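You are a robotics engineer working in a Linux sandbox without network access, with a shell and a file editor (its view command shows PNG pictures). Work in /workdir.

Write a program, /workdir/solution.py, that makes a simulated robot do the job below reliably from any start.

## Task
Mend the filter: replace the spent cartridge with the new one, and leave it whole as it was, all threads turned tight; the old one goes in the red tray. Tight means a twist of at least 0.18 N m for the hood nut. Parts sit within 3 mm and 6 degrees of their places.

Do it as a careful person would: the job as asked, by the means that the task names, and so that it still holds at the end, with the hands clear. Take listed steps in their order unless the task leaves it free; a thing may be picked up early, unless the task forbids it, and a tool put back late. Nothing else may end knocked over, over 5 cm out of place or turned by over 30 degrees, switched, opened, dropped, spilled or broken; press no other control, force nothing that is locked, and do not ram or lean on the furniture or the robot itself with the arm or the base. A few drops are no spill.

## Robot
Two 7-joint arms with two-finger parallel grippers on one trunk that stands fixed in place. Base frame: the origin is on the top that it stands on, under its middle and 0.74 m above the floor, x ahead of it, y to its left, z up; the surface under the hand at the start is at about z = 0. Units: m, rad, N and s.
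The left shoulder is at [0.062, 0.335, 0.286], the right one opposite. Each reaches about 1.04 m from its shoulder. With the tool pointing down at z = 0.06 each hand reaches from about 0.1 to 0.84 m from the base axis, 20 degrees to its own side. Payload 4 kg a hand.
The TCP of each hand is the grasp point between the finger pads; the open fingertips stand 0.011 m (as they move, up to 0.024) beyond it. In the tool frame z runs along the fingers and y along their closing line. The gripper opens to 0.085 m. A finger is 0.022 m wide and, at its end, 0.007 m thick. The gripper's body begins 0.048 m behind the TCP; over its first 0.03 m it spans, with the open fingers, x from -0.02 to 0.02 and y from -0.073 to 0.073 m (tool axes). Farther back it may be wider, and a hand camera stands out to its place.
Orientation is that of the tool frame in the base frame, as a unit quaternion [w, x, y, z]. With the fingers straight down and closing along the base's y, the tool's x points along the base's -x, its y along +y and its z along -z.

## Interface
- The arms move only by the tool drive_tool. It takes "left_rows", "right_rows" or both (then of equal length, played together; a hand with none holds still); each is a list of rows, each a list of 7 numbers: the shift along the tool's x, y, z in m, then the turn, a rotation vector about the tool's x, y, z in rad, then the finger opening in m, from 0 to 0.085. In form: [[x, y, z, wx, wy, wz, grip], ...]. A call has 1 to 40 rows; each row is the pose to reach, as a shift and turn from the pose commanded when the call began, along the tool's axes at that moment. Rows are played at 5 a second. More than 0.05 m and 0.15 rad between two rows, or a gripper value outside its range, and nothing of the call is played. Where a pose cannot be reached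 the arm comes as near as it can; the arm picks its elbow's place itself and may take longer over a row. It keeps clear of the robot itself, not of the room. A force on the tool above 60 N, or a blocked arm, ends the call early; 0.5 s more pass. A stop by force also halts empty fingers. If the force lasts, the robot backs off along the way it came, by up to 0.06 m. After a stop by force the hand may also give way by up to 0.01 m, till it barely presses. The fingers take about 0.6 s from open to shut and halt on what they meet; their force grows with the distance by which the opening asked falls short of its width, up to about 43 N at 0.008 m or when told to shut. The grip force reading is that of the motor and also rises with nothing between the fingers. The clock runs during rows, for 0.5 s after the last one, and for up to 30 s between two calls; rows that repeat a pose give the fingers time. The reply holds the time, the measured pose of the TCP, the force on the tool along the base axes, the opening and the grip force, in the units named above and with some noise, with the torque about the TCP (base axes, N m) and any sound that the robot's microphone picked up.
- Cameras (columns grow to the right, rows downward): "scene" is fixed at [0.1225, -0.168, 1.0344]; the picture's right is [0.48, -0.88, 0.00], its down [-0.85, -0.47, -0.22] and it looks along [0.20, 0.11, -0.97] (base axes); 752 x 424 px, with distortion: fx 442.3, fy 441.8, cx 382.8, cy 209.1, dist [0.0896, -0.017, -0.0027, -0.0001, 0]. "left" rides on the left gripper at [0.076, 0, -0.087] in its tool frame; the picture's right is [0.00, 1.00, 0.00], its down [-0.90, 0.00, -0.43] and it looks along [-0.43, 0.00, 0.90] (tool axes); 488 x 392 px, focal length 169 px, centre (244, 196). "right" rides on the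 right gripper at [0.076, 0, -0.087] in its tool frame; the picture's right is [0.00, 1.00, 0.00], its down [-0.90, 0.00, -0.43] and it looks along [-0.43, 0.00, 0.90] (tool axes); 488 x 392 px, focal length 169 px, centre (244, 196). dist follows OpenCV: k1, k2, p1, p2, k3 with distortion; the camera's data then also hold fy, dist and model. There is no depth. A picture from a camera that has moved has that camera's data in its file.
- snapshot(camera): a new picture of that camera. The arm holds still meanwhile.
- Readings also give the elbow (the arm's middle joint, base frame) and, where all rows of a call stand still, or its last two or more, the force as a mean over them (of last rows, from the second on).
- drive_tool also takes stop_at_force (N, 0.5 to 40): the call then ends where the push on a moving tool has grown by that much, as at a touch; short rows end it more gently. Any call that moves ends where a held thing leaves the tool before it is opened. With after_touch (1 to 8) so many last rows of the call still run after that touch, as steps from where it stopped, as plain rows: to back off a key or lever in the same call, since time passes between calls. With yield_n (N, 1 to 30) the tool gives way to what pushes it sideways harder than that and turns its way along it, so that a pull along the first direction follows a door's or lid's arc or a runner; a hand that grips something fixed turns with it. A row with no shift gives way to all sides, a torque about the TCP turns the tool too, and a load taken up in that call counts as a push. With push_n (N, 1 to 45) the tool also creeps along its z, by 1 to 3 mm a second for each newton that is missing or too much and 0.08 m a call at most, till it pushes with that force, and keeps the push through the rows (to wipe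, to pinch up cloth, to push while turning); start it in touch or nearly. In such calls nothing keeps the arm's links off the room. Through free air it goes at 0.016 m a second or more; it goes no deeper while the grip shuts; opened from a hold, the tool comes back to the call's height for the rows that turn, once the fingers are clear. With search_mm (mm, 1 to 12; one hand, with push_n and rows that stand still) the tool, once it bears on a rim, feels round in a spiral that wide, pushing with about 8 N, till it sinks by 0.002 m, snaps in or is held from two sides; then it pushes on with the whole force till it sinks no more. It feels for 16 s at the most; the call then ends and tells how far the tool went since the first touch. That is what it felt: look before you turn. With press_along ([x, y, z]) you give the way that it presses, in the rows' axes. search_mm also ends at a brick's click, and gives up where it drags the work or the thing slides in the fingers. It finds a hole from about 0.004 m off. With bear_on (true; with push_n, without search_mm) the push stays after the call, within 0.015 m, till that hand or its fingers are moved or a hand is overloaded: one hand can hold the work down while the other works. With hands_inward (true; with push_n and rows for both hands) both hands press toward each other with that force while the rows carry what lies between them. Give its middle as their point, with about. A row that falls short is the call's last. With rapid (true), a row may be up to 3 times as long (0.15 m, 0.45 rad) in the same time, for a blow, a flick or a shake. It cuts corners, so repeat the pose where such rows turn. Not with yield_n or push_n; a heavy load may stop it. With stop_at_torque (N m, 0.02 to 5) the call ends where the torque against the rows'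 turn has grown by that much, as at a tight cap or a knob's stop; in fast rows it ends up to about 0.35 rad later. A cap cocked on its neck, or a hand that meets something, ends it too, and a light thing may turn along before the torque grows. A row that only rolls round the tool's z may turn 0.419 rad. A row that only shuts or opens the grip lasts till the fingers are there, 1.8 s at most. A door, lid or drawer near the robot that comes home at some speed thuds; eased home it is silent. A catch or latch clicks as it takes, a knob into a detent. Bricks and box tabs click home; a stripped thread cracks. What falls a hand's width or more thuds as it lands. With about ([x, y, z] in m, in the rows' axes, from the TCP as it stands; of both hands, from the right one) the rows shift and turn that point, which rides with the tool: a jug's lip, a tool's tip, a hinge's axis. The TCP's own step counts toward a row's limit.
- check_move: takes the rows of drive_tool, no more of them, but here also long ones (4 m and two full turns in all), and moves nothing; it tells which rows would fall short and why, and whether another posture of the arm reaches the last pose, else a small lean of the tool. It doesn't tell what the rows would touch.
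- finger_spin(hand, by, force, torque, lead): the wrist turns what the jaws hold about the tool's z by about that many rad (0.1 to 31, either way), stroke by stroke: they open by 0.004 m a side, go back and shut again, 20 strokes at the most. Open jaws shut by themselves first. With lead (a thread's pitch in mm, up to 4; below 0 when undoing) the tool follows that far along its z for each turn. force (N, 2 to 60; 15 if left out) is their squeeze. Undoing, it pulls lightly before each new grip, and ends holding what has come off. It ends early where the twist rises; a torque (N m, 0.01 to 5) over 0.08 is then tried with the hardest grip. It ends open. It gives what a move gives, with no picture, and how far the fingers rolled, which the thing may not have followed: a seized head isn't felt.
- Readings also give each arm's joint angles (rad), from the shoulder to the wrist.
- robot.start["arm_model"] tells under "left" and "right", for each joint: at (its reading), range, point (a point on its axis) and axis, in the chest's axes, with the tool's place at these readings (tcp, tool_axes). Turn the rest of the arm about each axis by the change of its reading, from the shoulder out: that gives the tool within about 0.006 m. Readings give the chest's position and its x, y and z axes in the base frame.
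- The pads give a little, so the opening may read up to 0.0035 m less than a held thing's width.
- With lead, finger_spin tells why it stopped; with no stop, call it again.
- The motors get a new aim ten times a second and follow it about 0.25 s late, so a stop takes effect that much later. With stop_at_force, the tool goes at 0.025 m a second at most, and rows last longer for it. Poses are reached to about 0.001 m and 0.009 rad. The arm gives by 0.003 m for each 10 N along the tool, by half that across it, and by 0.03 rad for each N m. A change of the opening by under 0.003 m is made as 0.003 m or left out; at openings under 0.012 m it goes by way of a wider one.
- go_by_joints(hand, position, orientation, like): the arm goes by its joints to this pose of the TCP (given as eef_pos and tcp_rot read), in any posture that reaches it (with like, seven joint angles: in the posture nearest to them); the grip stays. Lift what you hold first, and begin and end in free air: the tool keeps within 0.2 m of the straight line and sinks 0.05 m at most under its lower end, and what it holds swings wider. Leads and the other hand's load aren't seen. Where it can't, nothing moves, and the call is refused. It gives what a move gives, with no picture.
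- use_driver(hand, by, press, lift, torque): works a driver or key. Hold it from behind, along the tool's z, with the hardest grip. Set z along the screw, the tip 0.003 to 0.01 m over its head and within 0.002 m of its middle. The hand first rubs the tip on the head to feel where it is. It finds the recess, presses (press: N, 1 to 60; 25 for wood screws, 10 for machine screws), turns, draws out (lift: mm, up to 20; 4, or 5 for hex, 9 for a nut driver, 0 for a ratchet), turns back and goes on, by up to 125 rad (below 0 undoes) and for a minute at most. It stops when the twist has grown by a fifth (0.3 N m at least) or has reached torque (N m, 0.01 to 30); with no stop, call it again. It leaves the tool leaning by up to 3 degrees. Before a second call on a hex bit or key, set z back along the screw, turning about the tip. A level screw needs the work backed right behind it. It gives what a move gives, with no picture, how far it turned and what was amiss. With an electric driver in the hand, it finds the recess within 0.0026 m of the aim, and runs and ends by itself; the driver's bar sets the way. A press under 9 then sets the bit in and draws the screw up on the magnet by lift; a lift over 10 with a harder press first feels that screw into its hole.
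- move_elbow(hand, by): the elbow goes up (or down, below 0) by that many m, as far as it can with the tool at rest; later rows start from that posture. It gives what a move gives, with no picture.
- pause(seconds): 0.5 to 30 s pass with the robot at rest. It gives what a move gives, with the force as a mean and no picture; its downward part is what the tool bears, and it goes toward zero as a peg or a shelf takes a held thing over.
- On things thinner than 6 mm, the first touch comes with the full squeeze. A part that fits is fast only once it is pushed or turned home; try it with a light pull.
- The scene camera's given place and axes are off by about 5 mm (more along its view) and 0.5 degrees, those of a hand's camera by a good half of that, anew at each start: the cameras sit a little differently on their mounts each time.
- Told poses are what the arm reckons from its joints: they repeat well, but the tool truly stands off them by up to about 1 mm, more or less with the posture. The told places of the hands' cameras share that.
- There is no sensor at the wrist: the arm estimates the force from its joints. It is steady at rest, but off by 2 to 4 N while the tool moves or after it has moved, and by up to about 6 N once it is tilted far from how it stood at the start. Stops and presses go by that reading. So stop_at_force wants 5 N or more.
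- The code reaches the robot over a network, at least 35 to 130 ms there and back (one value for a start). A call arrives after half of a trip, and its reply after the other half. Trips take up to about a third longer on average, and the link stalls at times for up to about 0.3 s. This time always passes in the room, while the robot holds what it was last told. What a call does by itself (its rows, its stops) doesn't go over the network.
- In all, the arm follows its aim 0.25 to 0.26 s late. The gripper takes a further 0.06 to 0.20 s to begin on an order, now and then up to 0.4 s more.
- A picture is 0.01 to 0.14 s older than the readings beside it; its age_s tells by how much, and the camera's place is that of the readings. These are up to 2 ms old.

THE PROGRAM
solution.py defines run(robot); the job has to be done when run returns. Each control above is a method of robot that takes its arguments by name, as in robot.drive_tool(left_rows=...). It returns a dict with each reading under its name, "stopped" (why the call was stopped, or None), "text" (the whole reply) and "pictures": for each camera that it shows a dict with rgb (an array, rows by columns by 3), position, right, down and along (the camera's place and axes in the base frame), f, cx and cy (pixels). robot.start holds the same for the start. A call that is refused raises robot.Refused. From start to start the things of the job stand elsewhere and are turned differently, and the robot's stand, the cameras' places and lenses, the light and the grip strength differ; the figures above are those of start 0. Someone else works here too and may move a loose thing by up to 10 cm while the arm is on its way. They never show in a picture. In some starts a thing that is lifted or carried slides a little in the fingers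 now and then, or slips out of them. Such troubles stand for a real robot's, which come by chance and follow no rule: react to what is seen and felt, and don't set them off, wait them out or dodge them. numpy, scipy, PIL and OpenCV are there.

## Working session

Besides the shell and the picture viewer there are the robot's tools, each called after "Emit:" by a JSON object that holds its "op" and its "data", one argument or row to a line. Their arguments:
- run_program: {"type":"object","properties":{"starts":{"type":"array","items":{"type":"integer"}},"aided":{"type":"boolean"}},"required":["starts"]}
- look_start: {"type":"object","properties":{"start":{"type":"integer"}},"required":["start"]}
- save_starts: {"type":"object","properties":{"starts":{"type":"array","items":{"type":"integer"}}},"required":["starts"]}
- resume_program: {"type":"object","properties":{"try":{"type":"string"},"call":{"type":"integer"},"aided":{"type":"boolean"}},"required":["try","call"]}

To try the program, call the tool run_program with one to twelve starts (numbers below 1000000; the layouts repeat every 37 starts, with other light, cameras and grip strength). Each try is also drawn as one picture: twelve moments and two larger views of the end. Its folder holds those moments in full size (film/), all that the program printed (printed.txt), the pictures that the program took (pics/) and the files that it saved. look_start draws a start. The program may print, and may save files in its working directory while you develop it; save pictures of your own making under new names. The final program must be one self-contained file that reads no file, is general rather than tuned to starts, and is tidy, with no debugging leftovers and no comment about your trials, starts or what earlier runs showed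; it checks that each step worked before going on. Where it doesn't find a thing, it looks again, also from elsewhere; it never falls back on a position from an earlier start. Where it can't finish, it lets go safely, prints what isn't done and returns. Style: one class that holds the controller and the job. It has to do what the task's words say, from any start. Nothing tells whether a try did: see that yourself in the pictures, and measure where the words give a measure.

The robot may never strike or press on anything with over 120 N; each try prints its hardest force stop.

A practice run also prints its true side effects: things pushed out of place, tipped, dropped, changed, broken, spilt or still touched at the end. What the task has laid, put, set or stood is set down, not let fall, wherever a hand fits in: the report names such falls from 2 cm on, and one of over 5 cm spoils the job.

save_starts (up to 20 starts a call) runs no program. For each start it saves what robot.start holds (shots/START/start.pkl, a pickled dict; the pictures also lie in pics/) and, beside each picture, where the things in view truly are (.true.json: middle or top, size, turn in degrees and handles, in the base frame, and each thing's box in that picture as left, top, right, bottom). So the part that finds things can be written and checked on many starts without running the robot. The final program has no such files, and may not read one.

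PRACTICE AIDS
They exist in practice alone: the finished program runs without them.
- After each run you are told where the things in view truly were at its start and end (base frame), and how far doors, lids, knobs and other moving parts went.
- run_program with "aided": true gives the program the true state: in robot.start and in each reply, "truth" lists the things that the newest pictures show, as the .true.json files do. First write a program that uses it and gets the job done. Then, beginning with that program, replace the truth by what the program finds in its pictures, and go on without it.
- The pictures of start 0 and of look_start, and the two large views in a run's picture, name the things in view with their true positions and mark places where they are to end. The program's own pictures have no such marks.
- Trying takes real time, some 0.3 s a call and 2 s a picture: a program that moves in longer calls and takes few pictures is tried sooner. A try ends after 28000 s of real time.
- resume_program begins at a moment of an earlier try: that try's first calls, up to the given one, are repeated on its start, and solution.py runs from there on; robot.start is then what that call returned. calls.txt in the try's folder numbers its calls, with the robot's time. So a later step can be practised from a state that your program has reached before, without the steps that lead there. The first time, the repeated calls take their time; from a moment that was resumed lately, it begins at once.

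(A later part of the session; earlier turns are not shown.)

```bash
cd /workdir && sed -n 480,960p dev/job.py
```

```text
        span = np.arange(-0.4, 0.4, 0.005)
        places = lattice(span, span) + self.tub.pose[:2, 3]
        free = np.any([bare_table(view, places) for view in self.surveyed], 0)
        clear = cv2.distanceTransform(free.astype(np.uint8), cv2.DIST_L2, 5)[::3, ::3].ravel() * 0.005
        places = places[::3, ::3].reshape(-1, 2)
        near = KDTree(self.outlines([thing])[:, :2]).query(places)[0]
        room = np.minimum.reduce([clear + 0.02, near, [self.room(np.r_[p, 0]) for p in places]])
        reach = np.linalg.norm(places - self.arm.shoulder[:2], axis=1)
        cost = np.linalg.norm(places - self.tub.pose[:2, 3], axis=1) + 10 * np.maximum(wanted - room, 0)
        good = (room > 0.04) & (reach > NEAR + 0.03) & (reach < FAR - 0.04) & (places[:, 0] > 0.1)
        spots = []
        for spot in places[good][np.argsort(cost[good])]:
            if len(spots) < 6 and all(np.linalg.norm(spot - p) > 0.05 for p in spots + self.bad_spots):
                spots.append(spot)
        if not spots:
            raise RuntimeError(f"there is no free spot for the {thing.kind}")
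        return spots

    def draw_back(self):
        """Gets the hand clear after a mishap; a part that it holds stays in it."""
        if self.arm is not None and self.held is None:
            self.release()
        elif self.arm is not None:
            self.move(above(self.arm.tool, max(self.safe_height(), self.arm.tool[2, 3])), step=0.012)

    # ------------------------------------------------------------ looking

    def scene(self):
        return [thing for thing in self.parts if thing.pose is not None]

    def outlines(self, group, around=None):
        """Points on the edges of all parts but some; only the near ones, if a point is given."""
        points = np.vstack([apply(t.pose, t.shape.points[::3]) for t in besides(self.scene(), group)])
        distances = np.zeros(len(points)) if around is None else np.linalg.norm(points - around, axis=1)
        return points[distances < max(distances.min() + MM, 0.13)]

    def group(self, thing):
        """The parts that move together with a part, the most telling one first."""
        return [t for t in self.parts if t.mounted] if thing.mounted else [thing]

    @staticmethod
    def middle(thing, pose=None):
        return apply(thing.pose if pose is None else pose, (0, 0, thing.shape.corners[:, 2].max() / 2))

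    def look(self):
        arm = self.arm
        picture = self.robot.snapshot(camera=arm.name)["pictures"][arm.name]
        view = make_view(picture, np.eye(4) if arm.mount is None else arm.mount)
        tool = view.told @ np.linalg.inv(arm.camera)
        shift = tool[:3, 3] - arm.tool[:3, 3]
        arm.tool, arm.goal, arm.bias = tool, frame(shift) @ arm.goal, arm.bias + shift
        view.screens = [gripper(arm.tool, arm.width)]
        if self.held is not None:
            self.held.pose = arm.tool @ self.hold
        return view

    def spot(self, thing, views, radius=0.0):
        """Looks for a part within a radius of where it is thought to be, and tells whether it is there."""
        group = self.group(thing)
        lead, known = group[0], thing.pose is not None
        others = besides(self.scene(), group)
        for member in group if not known else ():
            member.pose = upright(0.45, 0.1) @ (LEANING if member is self.leaflet else member.seat if member.mounted else np.eye(4))
        spread = {"leaflet": (0.02, 0, 0, 0, 0, 0), "tray": (0,) * 6}.get(thing.kind, LEVEL)
        start = best = lead.pose
        record = 0.0
        for view in views:
            screens = view.screens + besides(others, [self.tray])
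            for score, pose in search(view, group, screens, start[:2, 3] if radius else None, radius):
                if score >= LOOKS[lead.kind].sure[0]:
                    place(group, pose)
                    fit([view], others + group, [(group, spread)])
                    if lead.fitted >= LOOKS[lead.kind].sure[1] and score + lead.fitted > record:
                        record, best = score + lead.fitted, lead.pose
            place(group, start)
        place(group, best)
        for member in group:
            if not record and not known:
                member.pose = None
            elif record and (not known or gap(start, best) > 0.025):
                member.oriented = False
                self.home = member.pose if member is self.tub else self.home
        return record > 0

    def gauge_hold(self, view):
        """Measures how the held part sits in the fingers, in which it may have slid, and tells whether that is clear."""
        results = []
        for pose in [lifted(self.held.pose, -drop) for drop in (0, 0.003, 0.006, 0.009)]:
            self.held.pose, jaws = pose, Record(shape=None, pose=self.arm.tool)
            fit([view], self.scene(), [([jaws, self.held], (0.001, 0.0005, 0.001, 0.005, 0.02, 0.005))])
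            results.append((self.held.fitted - 0.02 * len(results), self.held.pose))
        self.held.fitted, self.held.pose = max(results, key=lambda r: r[0])
        self.take(self.held)
        return self.held.fitted > 0.3

    def gauge(self, view, thing=None, turn=0.05):
        """Measures the held part, and another one that has hardly moved."""
        if self.held is not None and not self.gauge_hold(view) and self.held is not self.spent:
            self.held.fallen = True
            raise RuntimeError(f"the {self.held.kind} isn't clearly seen in the fingers")
        if thing is not None:
            group, before = self.group(thing), thing.pose
            movers = [(group, np.array(LOOSE) / 3 if thing.fallen else (0.003, 0.003, 0, 0, 0, turn))]
            if thing is self.tub and self.hood.mounted:
                movers.append(([self.hood], (0.0003, 0.0003, 0, 0, 0, 0.004)))
            fit([view], self.scene(), movers)
            share = group[0].fitted
            found = share > 0.45 or not thing.fallen and (self.spot(thing, [view]) or self.spot(thing, [view], 0.06))
            if not found and share < 0.3:
                raise RuntimeError(f"the {group[0].kind} isn't seen where it should be")
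            if gap(thing.pose, before) > 0.009:
                raise RuntimeError(f"the {thing.kind} has been moved")

    def hover(self, thing, aim, opened=False):
        """Brings the hand over the pose that aim gives, and follows the part there if it has been moved."""
        for _ in range(4):
            target = aim()
            if opened:
                self.arm.opening = self.grip.opening
            self.travel(target if self.held is None else self.outlook(target))
            if thing.fallen:
                return None
            view = self.look()
            if self.held is not None:
                self.gauge(view)
            if self.spot(thing, [view]) or self.spot(thing, [view], 0.14):
                if misfit(aim(), target) < 0.02:
                    return view
            elif thing.mounted or thing is self.tray:
                self.seek(thing)
            else:
                thing.fallen = True
                raise RuntimeError(f"the {thing.kind} no longer stands where it stood")
        raise RuntimeError(f"the {thing.kind} doesn't stay where it is")

    def outlook(self, tool):
        """A pose from which the camera sees the place that the held part hides at a pose of the tool."""
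        options = [self.over(tool, tool[2, 3], yaw=heading(tool) + yaw) @ BEHIND for yaw in (0, 1.5, -1.5)]
        return min(options, key=lambda option: self.strain(option) + abs(wrap(heading(option) - heading(tool))))

    def locate(self, thing):
        """Finds how a part lies that may have fallen, from pictures taken all round it."""
        self.draw_back()
        known, centre, hint = thing.pose, self.middle(thing), None
        for k in range(12):
            views = self.look_round(centre)
            merit = self.make_out(thing, views, centre, 0.06 if hint else 0.2) if len(views) > 1 else 0
            if hint and (merit > 1.0 or hint.merit > 1.25):
                thing.pose = thing.pose if merit > hint.merit - 0.25 else hint.pose
                break
            if merit > 1.2 and gap(frame(self.middle(thing)), frame(centre)) < 0.05:
                break
            hint = Record(merit=merit, pose=thing.pose) if merit > 1.0 else None
            centre = self.middle(thing) if hint else self.middle(thing, known) + spin((0, 0, 2.4 * k)) @ (0.15, 0, 0)
        else:
            thing.pose = known
            raise RuntimeError(f"the {thing.kind} isn't to be found")
        thing.oriented = False
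        if thing is self.hood and thing.pose[:3, 0] @ known[:3, 0] < 0:
            thing.pose = thing.pose @ upright(yaw=np.pi)
        if thing.pose[2, 2] > 0.997 and thing.pose[2, 3] < 0.002:
            thing.pose, thing.fallen = levelled(thing.pose), False

    def look_round(self, centre):
        """Pictures of a place from those of its sides that the hand can get to."""
        views = []
        for swing in np.linspace(1, -1, 4) * np.copysign(SWING, self.swing()):
            tool = self.over(frame(centre), 0.165, swing=swing) @ ASIDE
            if self.strain(self.leaned(tool, strict=False)) < 3:
                self.arm.opening = 0.085
                self.travel(tool, 0.165)
                views.append(self.look())
        return views

    def make_out(self, thing, views, centre, radius):
        """Sets a fallen part to the pose that suits some pictures best, and tells how well that is, from 0 to 2."""
        record, best, others = 0.0, thing.pose, besides(self.scene(), [thing])
        screens = [t for t in besides(others, [self.hood, self.tray]) if t.kind == "nut" or not t.mounted]
        for score, pose in search_fallen(views, thing, screens, centre, radius):
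            for thing.pose in face_up(views, others, thing, pose) if "cartridge" in thing.kind else [pose]:
                fit(views, self.scene(), [([thing], LOOSE)])
                if score > 0.4 and score + thing.fitted > record and self.room(self.middle(thing)) > -0.02:
                    record, best = score + thing.fitted, thing.pose
        if thing.kind == "nut":
            best = best @ upright(yaw=-np.arctan2(best[2, 0], best[2, 1]))
        thing.pose = best
        return record

    def seek(self, thing):
        """Looks for a missing part from higher up, and then from other places."""
        near = next((t.pose for t in (thing, self.tub) if t.pose is not None), self.arm.tool)
        for turn in (0, 0.5, -0.5):
            out = spin((0, 0, turn)) @ (near[:3, 3] - self.arm.shoulder) * (1, 1, 0)
            middle = frame(self.arm.shoulder + out * np.clip(1, *np.array([0.33, 0.55]) / np.linalg.norm(out)))
            for swing in (0, 2.1, -2.1):
                tool = self.over(middle, 0.24, swing=swing)
                if self.strain(tool) < np.pi:
                    self.travel(tool, 0.24)
                    views = [self.look(), make_view(self.robot.snapshot(camera="scene")["pictures"]["scene"])]
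                    if self.spot(thing, views, 0.8 if thing.pose is None else 0.2 + 0.4 * abs(turn)):
                        return
        raise RuntimeError(f"the {thing.kind} isn't to be found")

    def read_front(self, thing, views):
        """Turns the model of a keyed part the right way round, if its marks show."""
        yaws = np.arange(0, TURN - 0.1, LOOKS[thing.kind].period)
        poses = [turned(thing.pose, yaw) for yaw in yaws]
        signs = np.max([mark_shares(view, self.scene(), TUB_LABEL, poses) if thing is self.tub
                        else [front_signs(view, self.scene(), pose) for pose in poses] for view in views], 0)
        if max(signs) > sorted(signs)[-2] + 0.15:
            yaw = yaws[np.argmax(signs)]
            if thing is self.tub:
                self.home = turned(self.home, yaw)
                for other in besides(self.parts, [thing, self.new, self.tray, self.leaflet]):
                    other.seat = upright(yaw=-yaw) @ other.seat
            thing.pose, thing.oriented = turned(thing.pose, yaw), True

    def orient(self, thing):
        """Looks at a keyed part from one side after another, till it shows which way it faces."""
        tried = []

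        def aim():
            tools = [self.over(thing.pose, yaw=heading(thing.pose) + k * TURN / 8) @ ASIDE for k in range(8)]
            costs = [self.strain(tool) + 4 * sum(misfit(tool, old) < 0.02 for old in tried) for tool in tools]
            return tools[np.argmin(costs + np.tile([2, 0], 4))]

        for _ in range(7):
            self.read_front(thing, [self.hover(thing, aim)])
            if thing.oriented:
                return
            tried.append(self.arm.tool)
        raise RuntimeError(f"it isn't to be seen which way the {thing.kind} faces")

    def calibrate(self):
        """Finds how the hand's camera sits on its mount, from views of the filter from all round."""
        arm = self.arm
        if self.tub.pose is None:
            self.seek(self.tub)
        group, views, poses, cameras = self.group(self.tub), [], [], []
        for swing in np.linspace(1, -1, 4) * SWING * np.sign(self.swing()):
            views.append(self.hover(self.tub, lambda: self.over(self.tub.pose, swing=swing) @ ASIDE))
            poses.append(group[0].pose)
            cameras.append(np.linalg.inv(frame(-arm.bias) @ arm.tool) @ views[-1].told)
        middle = blend(poses)
        if max(misfit(pose, middle) for pose in poses) > 0.012:
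            raise RuntimeError("the filter has been moved")
        shift = np.mean([(middle - pose)[:3, 3] @ view.pose[:3, :3] for view, pose in zip(views, poses)], 0)
        for view in views:
            view.pose = view.told @ frame(shift)
        place(group, middle)
        fit(views, self.scene(), [(group, LEVEL), (views, (0.003,) * 3 + (0.006,) * 3)], (3, 2, 2, 1.5, 1.5))
        if self.tub.fitted < 0.45:
            raise RuntimeError("the views of the filter don't agree")
        arm.mount, arm.camera = np.linalg.inv(views[0].told) @ views[0].pose, blend(cameras)
        self.surveyed += views
        self.read_front(self.tub, views)

    # ------------------------------------------------------------ where the hands may go

    def choose_arm(self, *things):
        """Sets an arm that reaches these parts to work, and gets the other one out of its way."""
        things = [thing for thing in things if thing.pose is not None]
        places = np.array([thing.pose[:3, 3] for thing in things] or [self.arms[0].tool[:3, 3]])
        slack = np.array([0.07 * (thing is self.tray) for thing in things] or [0])

        def margin(arm):
            reach = np.linalg.norm((places - arm.shoulder)[:, :2], axis=1)
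            return min(*(reach + slack - NEAR), *(FAR - 0.02 + slack - reach), self.before_leaflet(arm.shoulder * (1, 1, 0)) / 4)

        if self.arm is None or margin(self.arm) < -0.04:
            self.arm = max(self.arms, key=lambda arm: min(margin(arm), 0.03))
        self.stow(besides(self.arms, [self.arm])[0], np.vstack([places, *[t.pose[:3, 3] for t in self.scene()[:-1]]]))
        if self.arm.mount is None:
            self.calibrate()

    def stow(self, idle, places):
        worker = self.arm
        swept = np.vstack([worker.shoulder + t * (places - worker.shoulder) for t in (0.5, 0.75, 1)])[:, :2]

        def distance(place):
            return min(np.linalg.norm(swept - place[:2], axis=1).min(), 0.34)

        options = [idle.shoulder * (1, 1, 0) + spin((0, 0, a)) @ (0.29, 0, 0.36) for a in np.arange(-1.5, 1.55, 0.1)]
        options = [p for p in options if self.leaflet.pose is not None and self.before_leaflet(p * (1, 1, 0)) > -0.07]
        best = max(options, key=lambda p: distance(p) - 0.05 * np.linalg.norm(p - idle.tool[:3, 3]), default=None)
        if best is not None and distance(idle.tool[:3, 3]) < min(distance(best) - 0.03, 0.28):
            self.arm = idle
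            try:
                self.travel(self.over(frame(best), swing=np.clip(self.swing(), -SWING, SWING)), best[2])
            finally:
                self.arm = worker

    def before_leaflet(self, point):
        """How far a point lies in front of the leaflet, which leans toward the wall."""
        return 1.0 if self.leaflet.pose is None else apply(np.linalg.inv(self.leaflet.pose), point)[2]

    def room(self, point):
        """How far a point is from the leaflet, the arms' feet and the post between them."""
        feet = [np.linalg.norm(arm.shoulder[:2] - point[:2]) - (0.07 if arm is self.arm else 0.09) for arm in self.arms]
        return min(self.before_leaflet(point), np.linalg.norm(point[:2]) - 0.07, *feet)

    def posture(self, tool):
        """How the arm stands at a pose of the tool, with its elbow up: how far it reaches, and how much its wrist bends."""
        way = apply(tool, (0, 0, -WRIST)) - self.arm.shoulder
        reach, side = np.linalg.norm(way), np.array([-way[1], way[0], 0]) / np.linalg.norm(way[:2])
        dip = np.arccos(np.clip((reach ** 2 + FOREARM ** 2 - UPPER_ARM ** 2) / (2 * reach * FOREARM), -1, 1))
        return reach, np.arccos(np.clip(tool[:3, 2] @ spin(dip * side) @ way / reach, -1, 1))

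    def strain(self, tool):
        """How awkward a pose of the tool is: its swing, and more where the arm is at its limits or the hand lacks room."""
        room = min(min(self.room(point), point[2]) - girth for point, girth in zip(apply(tool, BULK[:, :3]), BULK[:, 3]))
        (reach, bend), swing = self.posture(tool), abs(self.swing(tool))
        return swing + 20 * max(swing - 2.5, 0) + 150 * max(-room, 0) + 100 * max(NEAR - reach, reach - FAR, 0) \
            + 40 * max(bend - 1.8, 0) + 5 * sum(misfit(tool, pose) < 0.024 for pose in self.shunned)

    def crowding(self, tool, grip, thing):
        """More strain where the hand, opened for a part, comes close to other parts or the table on its way to a pose."""
        points = self.outlines(self.group(thing), apply(tool, (0, 0, -0.06)))
        way = [tool, tool @ SHORT, lifted(tool @ SHORT, 0.025)] if slant(tool) > 0.2 else [tool]
        free = min(clearance(Record(shape=grip.hand, pose=pose), points) for pose in way)
        return 400 * max(0.007 - free, 0) + 2000 * max(0.001 - free, -apply(tool, grip.hand.corners)[:, 2].min(), 0)

    def awkwardness(self, thing, pose, grip):
        """How ill a grip suits a part at a pose."""
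        tool = pose @ grip.pose
        if tool[2, 2] > -0.55:
            return np.inf
        return self.strain(tool) + self.crowding(self.leaned(tool, strict=False), grip, thing) + grip.detour

    def handiest(self, tools):
        return min(tools, key=self.strain)

    def azimuth(self, pose):
        return np.arctan2(*(pose[:3, 3] - self.arm.shoulder)[1::-1])

    def swing(self, tool=None):
        """How far a pose of the tool, or else the tool as it stands, is rolled from the middle of its range."""
        if tool is None:
            return wrap(self.swing(self.arm.tool) + self.arm.roll) - self.arm.roll
        return wrap(heading(plumbed(tool)) - self.azimuth(tool))

    def over(self, pose, height=HOVER, yaw=None, swing=None):
        """The tool pointing down over a pose, at a yaw or a swing, or else in the handiest way."""
        if yaw is None and swing is None:
            return self.handiest([self.over(pose, height, swing=s) for s in np.linspace(-2, 2, 9)])
        return upright(*pose[:2, 3], height, self.azimuth(pose) + swing if yaw is None else yaw) @ DOWN

    def leaned(self, tool, strict=True):
        """A pose of the tool, leaning about the TCP as little as it takes for the arm to reach it."""
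        axis = spin((0, 0, self.azimuth(tool))) @ (0, 1, 0)
        for lean in sorted(np.arange(-15, 16) * 0.02, key=abs):
            option = frame(tool[:3, 3], spin(lean * axis) @ tool[:3, :3])
            if NEAR < self.posture(option)[0] < FAR:
                return option
        if strict:
            raise RuntimeError("that is out of the arm's reach")
        return tool

    def safe_height(self):
        """The height at which the hand, and what it holds, clears everything on the table."""
        top = max([apply(t.pose, t.shape.corners)[:, 2].max() for t in besides(self.scene(), [self.held, self.leaflet])] + [0])
        hang = 0.025
        if self.held is not None:
            hang = max(self.arm.tool[2, 3] - lowest(self.held, self.held.pose), -lowest(self.held, DOWN @ self.hold))
        return max(top + hang + 0.02, HOVER)

    # ------------------------------------------------------------ moving

    def note(self, reply):
        for arm in self.arms:
            turn = Rotation.from_quat(np.roll(reply[arm.name + "_tcp_rot"], -1))
            arm.tool = frame(reply[arm.name + "_eef_pos"] + arm.bias, turn.as_matrix())
            arm.width, arm.joints = reply[arm.name + "_width"], reply[arm.name + "_joint angles"]
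            arm.roll, arm.twist = arm.sense * arm.joints[6], reply[arm.name + "_wrist_torque"][2]
        if self.held is not None:
            self.held.pose = self.arm.tool @ self.hold

    def drive(self, poses, **options):
        """Plays poses that are given in the tool's frame, and tells why it was stopped, if it was."""
        arm = self.arm
        rows = [[*map(float, pose[:3, 3]), *map(float, turn), float(arm.opening)] for pose, turn in zip(poses, self.turns(poses))]
        reply = self.robot.drive_tool(**{arm.name + "_rows": rows}, **options)
        self.note(reply)
        # A move lands a little beside the commanded pose, and it is that which the next rows start from.
        goal = arm.goal @ poses[-1]
        reached = not reply["stopped"] and np.linalg.norm(goal[:3, 3] - arm.tool[:3, 3]) < 0.0015
        arm.goal = blend([goal, arm.tool], (0.7, 0.3)) if reached else arm.tool
        if self.held is not None and arm.width < self.grip.width - 0.0025:
            thing, self.held = self.held, None
            thing.pose, thing.fallen = levelled(thing.pose), True
            raise RuntimeError(f"the {thing.kind} slipped out of the fingers")
        return reply["stopped"]

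    @staticmethod
    def turns(poses):
        """The poses' rotation vectors, going on past half a turn."""
        turns = np.array([Rotation.from_matrix(pose[:3, :3]).as_rotvec() for pose in poses])
        turns[:, 2] = np.unwrap(turns[:, 2])
        return turns

    def move(self, target, step=0.04, turn=0.14, **options):
        """Goes straight to a pose, rolling the way that the wrist allows, and tells whether a touch stopped it."""
        for _ in range(4):
            start, plumb = self.arm.goal, plumbed(self.arm.goal)
            shift, tip = target[:3, 3] - start[:3, 3], tilt(target) - tilt(start)
            yaw = wrap(heading(plumbed(target)) - heading(plumb))
            if gap(target, start) > 0.02 or abs(yaw) > 0.3:
                about = self.swing(target) - self.swing() + wrap(self.azimuth(target) - self.azimuth(start))
                yaw = about + wrap(yaw - about)
            angle = abs(yaw) + 1.5 * np.linalg.norm(tip)
            count = int(max(np.linalg.norm(shift) / step, angle / turn)) + 1
            way = [frame(start[:3, 3] + t * shift, spin(tilt(start) + t * tip) @ spin((0, 0, t * yaw)) @ plumb[:3, :3])
                   for t in np.arange(1, count + 1)[:39] / count if t * angle < 2.9]
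            stopped = self.drive([np.linalg.inv(start) @ pose for pose in way + way[-1:]], **options)
            if stopped and "stop_at_force" in options:
                return True
            if stopped:
                raise RuntimeError(stopped)
            if len(way) == count and np.linalg.norm(self.arm.tool[:3, 3] - target[:3, 3]) < 0.006:
                return False
        self.shunned.append(target)
        raise RuntimeError("the arm doesn't get to where it should")

    def feel(self, target, step, force):
        """Goes slowly to a pose, and tells whether something stands in the way; a stop that doesn't repeat is none."""
        for _ in range(4):
            before = self.arm.tool[:3, 3]
            if not self.move(target, step=step, stop_at_force=force):
                return False
            if np.linalg.norm(self.arm.tool[:3, 3] - before) < 0.003:
                break
        return True

    def unwind(self):
        """Bends the wrist the usual way again, high in the air; once tilting has turned it over, it can't roll freely."""
        arm = self.arm
        self.move(self.leaned(above(arm.tool, 0.32)))
        tool = self.leaned(self.over(arm.tool, 0.32, swing=0))
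        self.note(self.robot.go_by_joints(hand=arm.name, position=(tool[:3, 3] - arm.bias).tolist(),
                                          orientation=np.roll(Rotation.from_matrix(tool[:3, :3]).as_quat(), 1).tolist(),
                                          like=[*map(float, arm.joints[:4]), 0.0, 1.3, 0.0]))
        arm.goal = arm.tool

    def travel(self, target, height=0.0):
        """Goes over a pose of the tool, by way of a safe height and round the arm's own foot; it tilts only on the spot."""
        height = max(self.safe_height(), height)
        if self.arm.tool[2, 3] < height - 0.005:
            self.move(self.leaned(above(self.arm.tool, height)), step=0.02)
        if misfit(self.arm.tool, target) > 0.02:
            if slant(self.arm.tool) > 0.35:
                self.move(self.leaned(plumbed(self.arm.tool)))
            if self.arm.joints[5] < -0.3:
                self.unwind()
            if slant(target) > 0.35:
                self.travel(plumbed(target), height)
        halfway = ((self.arm.tool + target)[:3, 3] / 2 - self.arm.shoulder) * (1, 1, 0)
        if np.linalg.norm(halfway) < NEAR and abs(wrap(self.azimuth(target) - self.azimuth(self.arm.tool))) > 0.8:
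            way = frame(self.arm.shoulder + halfway / np.linalg.norm(halfway) * (NEAR + 0.04))
            self.move(self.over(way, self.arm.tool[2, 3], swing=(self.swing() + self.swing(target)) / 2))
        if self.arm.tool[2, 3] > height + 0.03:
            self.move(self.leaned(above(target, self.arm.tool[2, 3])))
        self.move(self.leaned(above(target, height)), step=0.04 if self.held is None else 0.03)


def run(robot):
    FilterJob(robot).run()
```

```bash
cd /workdir && sed -n 1,540p dev/vis.py | cut -c1-150 | head -330
```

```text
"""Replaces the spent cartridge of the fume filter and screws the hood back on."""
from types import SimpleNamespace as Record

import cv2
import numpy as np
from scipy.spatial import KDTree
from scipy.spatial.transform import Rotation

MM = 1e-3
TURN = 2 * np.pi


# ---------------------------------------------------------------- poses (4 x 4 matrices)

def spin(vector):
    return Rotation.from_rotvec(vector).as_matrix()


def frame(position=(0, 0, 0), axes=None):
    pose = np.eye(4)
    pose[:3, 3] = position
    if axes is not None:
        pose[:3, :3] = axes
    return pose


def upright(x=0.0, y=0.0, z=0.0, yaw=0.0):
    return frame((x, y, z), spin((0, 0, yaw)))


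def turned(pose, yaw):
    """The pose turned about the vertical through its own origin."""
    return frame(pose[:3, 3], spin((0, 0, yaw)) @ pose[:3, :3])


def blend(poses, weights=None):
    poses = np.array(poses)
    return frame(np.average(poses[:, :3, 3], 0, weights), Rotation.from_matrix(poses[:, :3, :3]).mean(weights).as_matrix())


def apply(pose, points):
    return np.asarray(points) @ pose[:3, :3].T + pose[:3, 3]


def slant(pose):
    """How far a pose's z axis leans from the vertical, be it up or down."""
    return np.arccos(min(abs(pose[2, 2]), 1))


def heading(pose):
    return np.arctan2(pose[1, 0], pose[0, 0])


def wrap(angle, period=TURN):
    return (angle + period / 2) % period - period / 2


def gap(a, b):
    """The level distance between two poses."""
    return np.linalg.norm(a[:2, 3] - b[:2, 3])


def ramp(x, zero, one):
    return np.clip((x - zero) / (one - zero), 0, 1)


# ---------------------------------------------------------------- shapes of the parts (mm)

TABLE, HAND, VAGUE, BLUE, ORANGE, RED, TAN, GREEN, DARK, GREY, PALE, BLACK, LETTERS, BRIGHT, PANEL, ROUGH = range(16)
# Each colour as log red/green, log blue/green and log brightness, against the table's grey.
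TINT = np.array([(0, 0, 0), (0, 0, -1), (0, 0, 0), (-0.22, 0.23, -0.5), (0.57, -0.5, -0.5), (0.87, 0, -0.5),
                 (0.15, -0.28, -0.2), (-0.18, -0.16, -0.5), (0, 0.04, -0.9), (0, 0.04, -0.9), (0, 0, 0.1),
                 (0, 0.04, -1.7)])
# Hue and its tolerance in degrees, and the least saturation.
HUES = {BLUE: (134, 25, 0.18), ORANGE: (-41, 17, 0.42), RED: (0, 8, 0.45), TAN: (-62, 13, 0.2), GREEN: (-138, 25, 0.15)}


def box(colour, x0, x1, y0, y1, z0, z1):
    (x0, x1), (y0, y1) = sorted((x0, x1)), sorted((y0, y1))
    return colour, np.array([[x0, y0], [x1, y0], [x1, y1], [x0, y1]], float), z0, z1


def drum(colour, radius, z0, z1, x=0.0, sides=20):
    angles = np.arange(sides) * TURN / sides
    return colour, np.c_[x + radius * np.cos(angles), radius * np.sin(angles)], z0, z1


def shape(solids, spacing=2.5):
    """Turns coloured prisms into bounding planes, for casting rays, and into points along their edges."""
    planes, first, corners, points, tangents = [], [], [], [], []
    for _, polygon, z0, z1 in solids:
        first.append(len(planes))
        planes += [(0, 0, 1, z1), (0, 0, -1, -z0)]
        for a, b in zip(polygon, np.roll(polygon, -1, 0)):
            normal = np.array([b[1] - a[1], a[0] - b[0]]) / np.linalg.norm(b - a)
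            planes.append((*normal, 0, normal @ a))
            corners += [(*a, z0), (*a, z1)]
            for p, q in np.array([((*a, z0), (*b, z0)), ((*a, z1), (*b, z1)), ((*a, z0), (*a, z1))]):
                length = np.linalg.norm(q - p)
                count = int(length / spacing + 0.5)
                points += [p + (k + 0.5) / count * (q - p) for k in range(count)]
                tangents += [(q - p) / length] * count
    planes = np.array(planes, float)
    return Record(normals=planes[:, :3], offsets=planes[:, 3] * MM, first=np.array(first),
                  owner=np.searchsorted(first, np.arange(len(planes)), "right") - 1,
                  colours=np.array([solid[0] for solid in solids]), corners=np.array(corners) * MM,
                  points=np.array(points).reshape(-1, 3) * MM, tangents=np.array(tangents).reshape(-1, 3))


def both(solids):
    return solids(1) + solids(-1)


CELLS = [box(DARK, x - 4.65, x + 4.65, y - 4.65, y + 4.65, 56, 56.05)
         for x in np.arange(-1.5, 2) * 11.25 for y in np.arange(-1.5, 2) * 11.25]
KEY = box(VAGUE, -3, 3, 25, 29, 0, 34)
SHAPES = {
    "tub": shape([box(BLUE, -70.4, 70.4, -40.4, 40.8, 0, 8.3), box(BLUE, -31, 31, -30.6, -26, 8.3, 46),
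                  box(BLUE, -31, 31, 31, 34.8, 8.3, 46)]
                 + both(lambda k: [box(BLUE, 26 * k, 31 * k, -26, 31, 8.3, 46), box(BLUE, 5 * k, 26 * k, 26, 31, 8.3, 46),
                                   box(BLUE, 31 * k, 66.6 * k, -8.5, 8.5, 8.3, 46), drum(VAGUE, 3.4, 46, 66, 58 * k, 8)])),
    "hood": shape([box(ORANGE, -30.8, 30.8, -30.8, 30.8, 0, 21.8), box(ORANGE, -23.9, 23.9, -23.8, 23.8, 21.8, 40),
                   box(VAGUE, -21.5, 21.5, -21.5, 21.5, 40, 40.05)]
                  + both(lambda k: [box(ORANGE, 30.8 * k, 66.9 * k, -8.9, 8.9, 0, 6), drum(VAGUE, 4, 6, 6.05, 58 * k, 8)])),
    "nut": shape([drum(GREY, 12.55, 28.9, 41), drum(GREY, 7.75, 0, 28.9), drum(BLACK, 3.4, 41, 41.05, sides=12)]),
    "new cartridge": shape([box(PALE, -25.1, 25.1, -25.1, 25.1, 0, 56), box(GREEN, -21, 21, -25.15, -25.1, 40.2, 53.8),
                            box(DARK, -22, 22, -22, 22, -0.05, 0), KEY] + CELLS),
    "spent cartridge": shape([box(TAN, -25.1, 25.1, -25.1, 25.1, 0, 56), box(VAGUE, -22, 22, -22, 22, -0.05, 0), KEY]),
    "tray": shape([box(RED, -60, 60, -50, 50, 0, 4)]
                  + both(lambda k: [box(RED, 61 * k, 65 * k, -46, 46, 0, 25), box(RED, -56, 56, 51 * k, 55 * k, 0, 25)])),
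    "leaflet": shape([box(PALE, -210, 210, 0, 297, -3, 0), box(BLUE, -190, -85, 148, 195, 0, 0.1),
                      box(BLUE, -52, 52, 25, 62, 0, 0.1), box(ORANGE, -25, 30, 62, 98, 0, 0.1),
                      box(BLUE, 73, 195, 25, 93, 0, 0.1), box(ORANGE, 107, 161, 32, 86, 0, 0.2),
                      box(ORANGE, 115, 160, 185, 212, 0, 0.1)], spacing=12),
}
GRID = shape([box(PALE, -25.1, 25.1, -25.1, 25.1, 55.9, 56)] + CELLS)
LEANING = frame(axes=spin((np.radians(60), 0, 0)))
# How each part is searched for: its telling colours, points of the first of them, the size of that patch and the step,
# the turn that repeats the part, and the least likeness and share of its outline that count as a find.
LOOKS = {
    "tub": Record(colours=(BLUE,), anchors=[(0, 0, 20)], size=50, step=8, period=np.pi, sure=(0.6, 0.35)),
    "hood": Record(colours=(ORANGE,), anchors=[(0, 0, 25)], size=30, step=6, period=np.pi, sure=(0.6, 0.35)),
    "nut": Record(colours=(GREY,), anchors=[(0, 0, 30)], size=12, step=4, period=TURN, sure=(0.45, 0.6)),
    "new cartridge": Record(colours=(DARK,), anchors=[(0, 0, 56)], size=16, step=2, period=np.pi / 2, sure=(0.48, 0.4)),
    "spent cartridge": Record(colours=(TAN,), anchors=[(0, 0, 40)], size=25, step=6, period=np.pi / 2, sure=(0.6, 0.35)),
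    "tray": Record(colours=(RED,), anchors=[(0, 0, 12)], size=45, step=8, period=np.pi, sure=(0.8, 0)),
    "leaflet": Record(colours=(ORANGE, PALE), anchors=[(134, 59, 0), (3, 80, 0)], size=22, step=8, period=TURN, sure=(0.42, 0.3)),
}
# The colour that tells a fallen part, and the size of that patch.
FALLEN = {"hood": (ORANGE, 30), "nut": (GREY, 14), "new cartridge": (BRIGHT, 26), "spent cartridge": (TAN, 26)}
# Marks that tell a part's sides apart: their colour, the way they face, and their spans in x, y and z.
TUB_LABEL = (LETTERS, (0, -1, 0), (-22, 22), (-30.6, -30.6), (24, 41))
ENDS = [(PANEL, (0, 0, -1), (-15, 15), (-15, 15), (0, 0)), (ROUGH, (0, 0, 1), (-15, 15), (-15, 15), (56, 56))]


def part(kind, pose=None, **more):
    return Record(kind=kind, shape=SHAPES[kind], pose=pose, **{"mounted": False, "fallen": False, "oriented": False, **more})


def lowest(thing, pose):
    return apply(pose, thing.shape.corners)[:, 2].min()


def besides(things, group):
    return [thing for thing in things if all(thing is not member for member in group)]


def place(group, pose):
    """Moves a group of parts as one, so that the first of them is at a pose."""
    motion = pose @ np.linalg.inv(group[0].pose)
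    for thing in group:
        thing.pose = motion @ thing.pose


def fingertip(width):
    """How far the fingertips stand beyond the TCP at an opening."""
    return 0.0243 - 0.0572 * (0.996 - np.sqrt(1 - (width / 0.1143 - 0.087) ** 2))


def gripper(tool, width):
    """The gripper and its camera, a little oversize."""
    w, tip = width / 2 / MM, fingertip(width) / MM
    body = [box(HAND, -21, 21, -60, 60, -80, -54), drum(HAND, 44, -250, -72, sides=8), box(HAND, 45, 100, -25, 25, -130, -66)]
    solids = body + both(lambda k: [
        box(HAND, -12, 12, k * w, k * (w + 14), tip - 40, tip + 1),
        box(HAND, -15, 15, k * (w + 3), k * (w + 33), -60, tip - 38),
        box(HAND, -20, 20, k * max(w - 3, 4), k * (w + 17), -60, tip - 42),
        box(HAND, -20, 20, k * w * 0.75, k * (w + 38), -70, tip - 56)])
    return Record(shape=shape(solids, spacing=1e3), pose=tool)


def clearance(thing, points):
    """About how far the nearest of some points is from a thing; below 0 where one is inside."""
    body = thing.shape
    beyond = apply(np.linalg.inv(thing.pose), points) @ body.normals.T - body.offsets
    return np.maximum.reduceat(beyond, body.first, 1).min()


# ---------------------------------------------------------------- pictures

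def make_view(picture, mount=np.eye(4), screens=()):
    """A picture without distortion, with its colours measured against the table; screens are what rides on the hand."""
    rgb = picture["rgb"]
    focal = np.array([picture["f"], picture.get("fy") or picture["f"]], float)
    centre = np.array([picture["cx"], picture["cy"]]) - 0.5
    if picture.get("dist") is not None:
        matrix = np.array([[focal[0], 0, centre[0]], [0, focal[1], centre[1]], [0, 0, 1]])
        rgb = cv2.undistort(rgb, matrix, np.array(picture["dist"], float))
    rgb = rgb.astype(np.float32)
    axes = Rotation.from_matrix(np.array([picture["right"], picture["down"], picture["along"]]).T).as_matrix()
    told = frame(picture["position"], axes)
    log = np.log(cv2.GaussianBlur(rgb, (0, 0), 0.6) + 8)
    tint = np.dstack([log[..., 0] - log[..., 1], log[..., 2] - log[..., 1], log.mean(2)])
    grey = (np.abs(tint[..., :2]) < 0.3).all(2) & (tint[..., 2] > 4.3) & (tint[..., 2] < 5.25)
    tint -= np.median(tint[grey] if grey.any() else tint.reshape(-1, 3), 0)
    return Record(rgb=rgb, tint=tint, focal=focal, centre=centre, told=told, pose=told @ mount, screens=list(screens))


def project(view, points):
    seen = (points - view.pose[:3, 3]) @ view.pose[:3, :3]
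    return seen[..., :2] / np.maximum(seen[..., 2:], 1e-3) * view.focal + view.centre


def rays(view, pixels):
    return np.c_[(pixels - view.centre) / view.focal, np.ones(len(pixels))] @ view.pose[:3, :3].T


def sample(image, pixels):
    pixels = np.ascontiguousarray(pixels, np.float32)
    if pixels.ndim == 2:
        return cv2.remap(image, pixels[None], None, cv2.INTER_LINEAR)[0]
    return cv2.remap(image, pixels, None, cv2.INTER_LINEAR)


def lattice(*spans):
    return np.stack(np.meshgrid(*spans), -1)


def cast(view, things, pixels):
    """Depth, colour and normal of the first surface behind each pixel, be it a thing's or the table's."""
    eye, ways = view.pose[:3, 3], rays(view, pixels)
    depth = np.minimum(eye[2] / np.maximum(-ways[:, 2], 1e-6), 10.0)
    colour, normal = np.full(len(ways), TABLE), np.tile([0.0, 0, 1], (len(ways), 1))
    for thing in things:
        body = thing.shape
        normals = body.normals @ thing.pose[:3, :3].T
        slope = ways @ normals.T
        slope[np.abs(slope) < 1e-9] = 1e-9
        reach = (body.offsets - normals @ (eye - thing.pose[:3, 3])) / slope
        entry = np.where(slope < 0, reach, -1.0)
        near = np.maximum.reduceat(entry, body.first, 1)
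        far = np.minimum.reduceat(np.where(slope > 0, reach, 1e9), body.first, 1)
        near[(near >= far) | (near < 0)] = 1e9
        hit = np.flatnonzero(near.min(1) < depth)
        solid = near[hit].argmin(1)
        face = np.where(body.owner == solid[:, None], entry[hit], -2).argmax(1)
        depth[hit], colour[hit], normal[hit] = near[hit, solid], body.colours[solid], normals[face]
    return Record(depth=depth, colour=colour, normal=normal, point=eye + ways * depth[:, None])


def likeness(view, colour):
    """How much each pixel looks like a colour, from 0 to 1."""
    red, blue, light = np.moveaxis(view.tint, 2, 0)
    saturation = np.hypot(red, blue)
    if colour == DARK:
        return ramp(saturation, 0.35, 0.2) * ramp(light, 0.5, -1.3)
    if colour == GREY:
        return ramp(saturation, 0.35, 0.2) * ramp(cv2.morphologyEx(light, cv2.MORPH_BLACKHAT, np.ones((45, 45))), 0.1, 0.45)
    if colour == BRIGHT:
        plain = ((saturation < 0.14) & (light > -0.6) & (light < 0.3)).astype(np.float32)
        light = light - cv2.blur(light * plain, (91, 91)) / (cv2.blur(plain, (91, 91)) + 1e-3)
        stark = np.maximum(ramp(light, 0.15, 0.35), ramp(light, -0.5, -0.8)) * ramp(saturation, 0.25, 0.15)
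        return cv2.morphologyEx(np.maximum(stark, likeness(view, GREEN)), cv2.MORPH_CLOSE, np.ones((3, 3)))
    if colour in (PANEL, ROUGH):
        rough = ramp(cv2.morphologyEx(light, cv2.MORPH_GRADIENT, np.ones((3, 3))), 0.12, 0.3)
        return ramp(saturation, 0.3, 0.2) * (rough / 2 if colour == ROUGH else (1 - rough) * ramp(light, -0.35, -0.7))
    if colour == LETTERS:
        return ramp(cv2.morphologyEx(light + (2 * blue - red) / 3, cv2.MORPH_TOPHAT, np.ones((5, 5))), 0.1, 0.3)
    if colour == PALE:
        return ramp(saturation, 0.2, 0.1) * ramp(light, -0.6, 0.4)
    hue, tolerance, least = HUES[colour]
    off = np.abs(wrap(np.degrees(np.arctan2(blue, red)) - hue, 360))
    return ramp(off, 1.6 * tolerance, tolerance) * ramp(saturation, 0.55 * least, least)


def open_pixels(view, screens):
    """1 where none of the screens is in the picture, else 0."""
    height, width = view.rgb.shape[:2]
    pixels = lattice(np.arange(1.5, width, 4), np.arange(1.5, height, 4))
    free = cast(view, screens, pixels.reshape(-1, 2)).colour.reshape(pixels.shape[:2]) == TABLE
    free = cv2.resize(free.astype(np.float32), (width, height), interpolation=cv2.INTER_NEAREST)
    return free * (view.rgb.max(2) > 0)


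# ---------------------------------------------------------------- finding a part by its colours

def colour_maps(view, colours, screens):
    layers = [open_pixels(view, screens)] + [cv2.GaussianBlur(likeness(view, c), (0, 0), 0.7) for c in colours]
    return Record(view=view, colours=colours, image=np.dstack(layers).astype(np.float32))


def agreement(maps, group, shifts):
    """How well the colours of a group of parts agree with a picture's, for each of some shifts of the group."""
    corners = project(maps.view, np.vstack([apply(t.pose, t.shape.corners) for t in group]))
    low, high = corners.min(0), corners.max(0)
    bare = group[0].shape is GRID
    margin = 0 if bare else 0.15 * (high - low).max()
    hit = cast(maps.view, group, lattice(*np.linspace(low - margin, high + margin, 26).T).reshape(-1, 2))
    if BRIGHT in maps.colours:
        hit.colour = np.where(hit.colour == TABLE, TABLE, np.where(hit.normal[:, 2] > 0.6, BRIGHT, VAGUE))
    used = (hit.colour != VAGUE) & ~(bare & (hit.colour == TABLE))
    if used.sum() < 20:
        return np.zeros(len(shifts))
    seen = sample(maps.image, project(maps.view, hit.point[used] + shifts[:, None]))
    weight = seen[..., 0]
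    total = weight.sum(1, keepdims=True) + 1e-6
    scores = 0
    for k, colour in enumerate(maps.colours):
        wanted = (hit.colour[used] == colour) | ((colour == GREY) & (hit.colour[used] == BLACK))
        a, b = (x - (weight * x).sum(1, keepdims=True) / total for x in (wanted[None], seen[..., k + 1]))
        spread = ((weight * a * a).sum(1) + 1e-6) * ((weight * b * b).sum(1) + 0.004 * total[:, 0])
        scores = scores + (weight * a * b).sum(1) / np.sqrt(spread) * ramp(weight @ wanted / max(wanted.sum(), 1), 0.1, 0.6)
    return scores / len(maps.colours)


def blobs(all_maps, looks, height, centre, radius, count):
    """The places at a height and near a centre where a patch of the first colour stands out."""
    cell = max(0.0015, 0.5 * looks.step * MM)
    span = np.arange(-radius, radius, cell)
    places = np.dstack([lattice(centre[0] + span, centre[1] + span), np.full((len(span),) * 2, height)])
```

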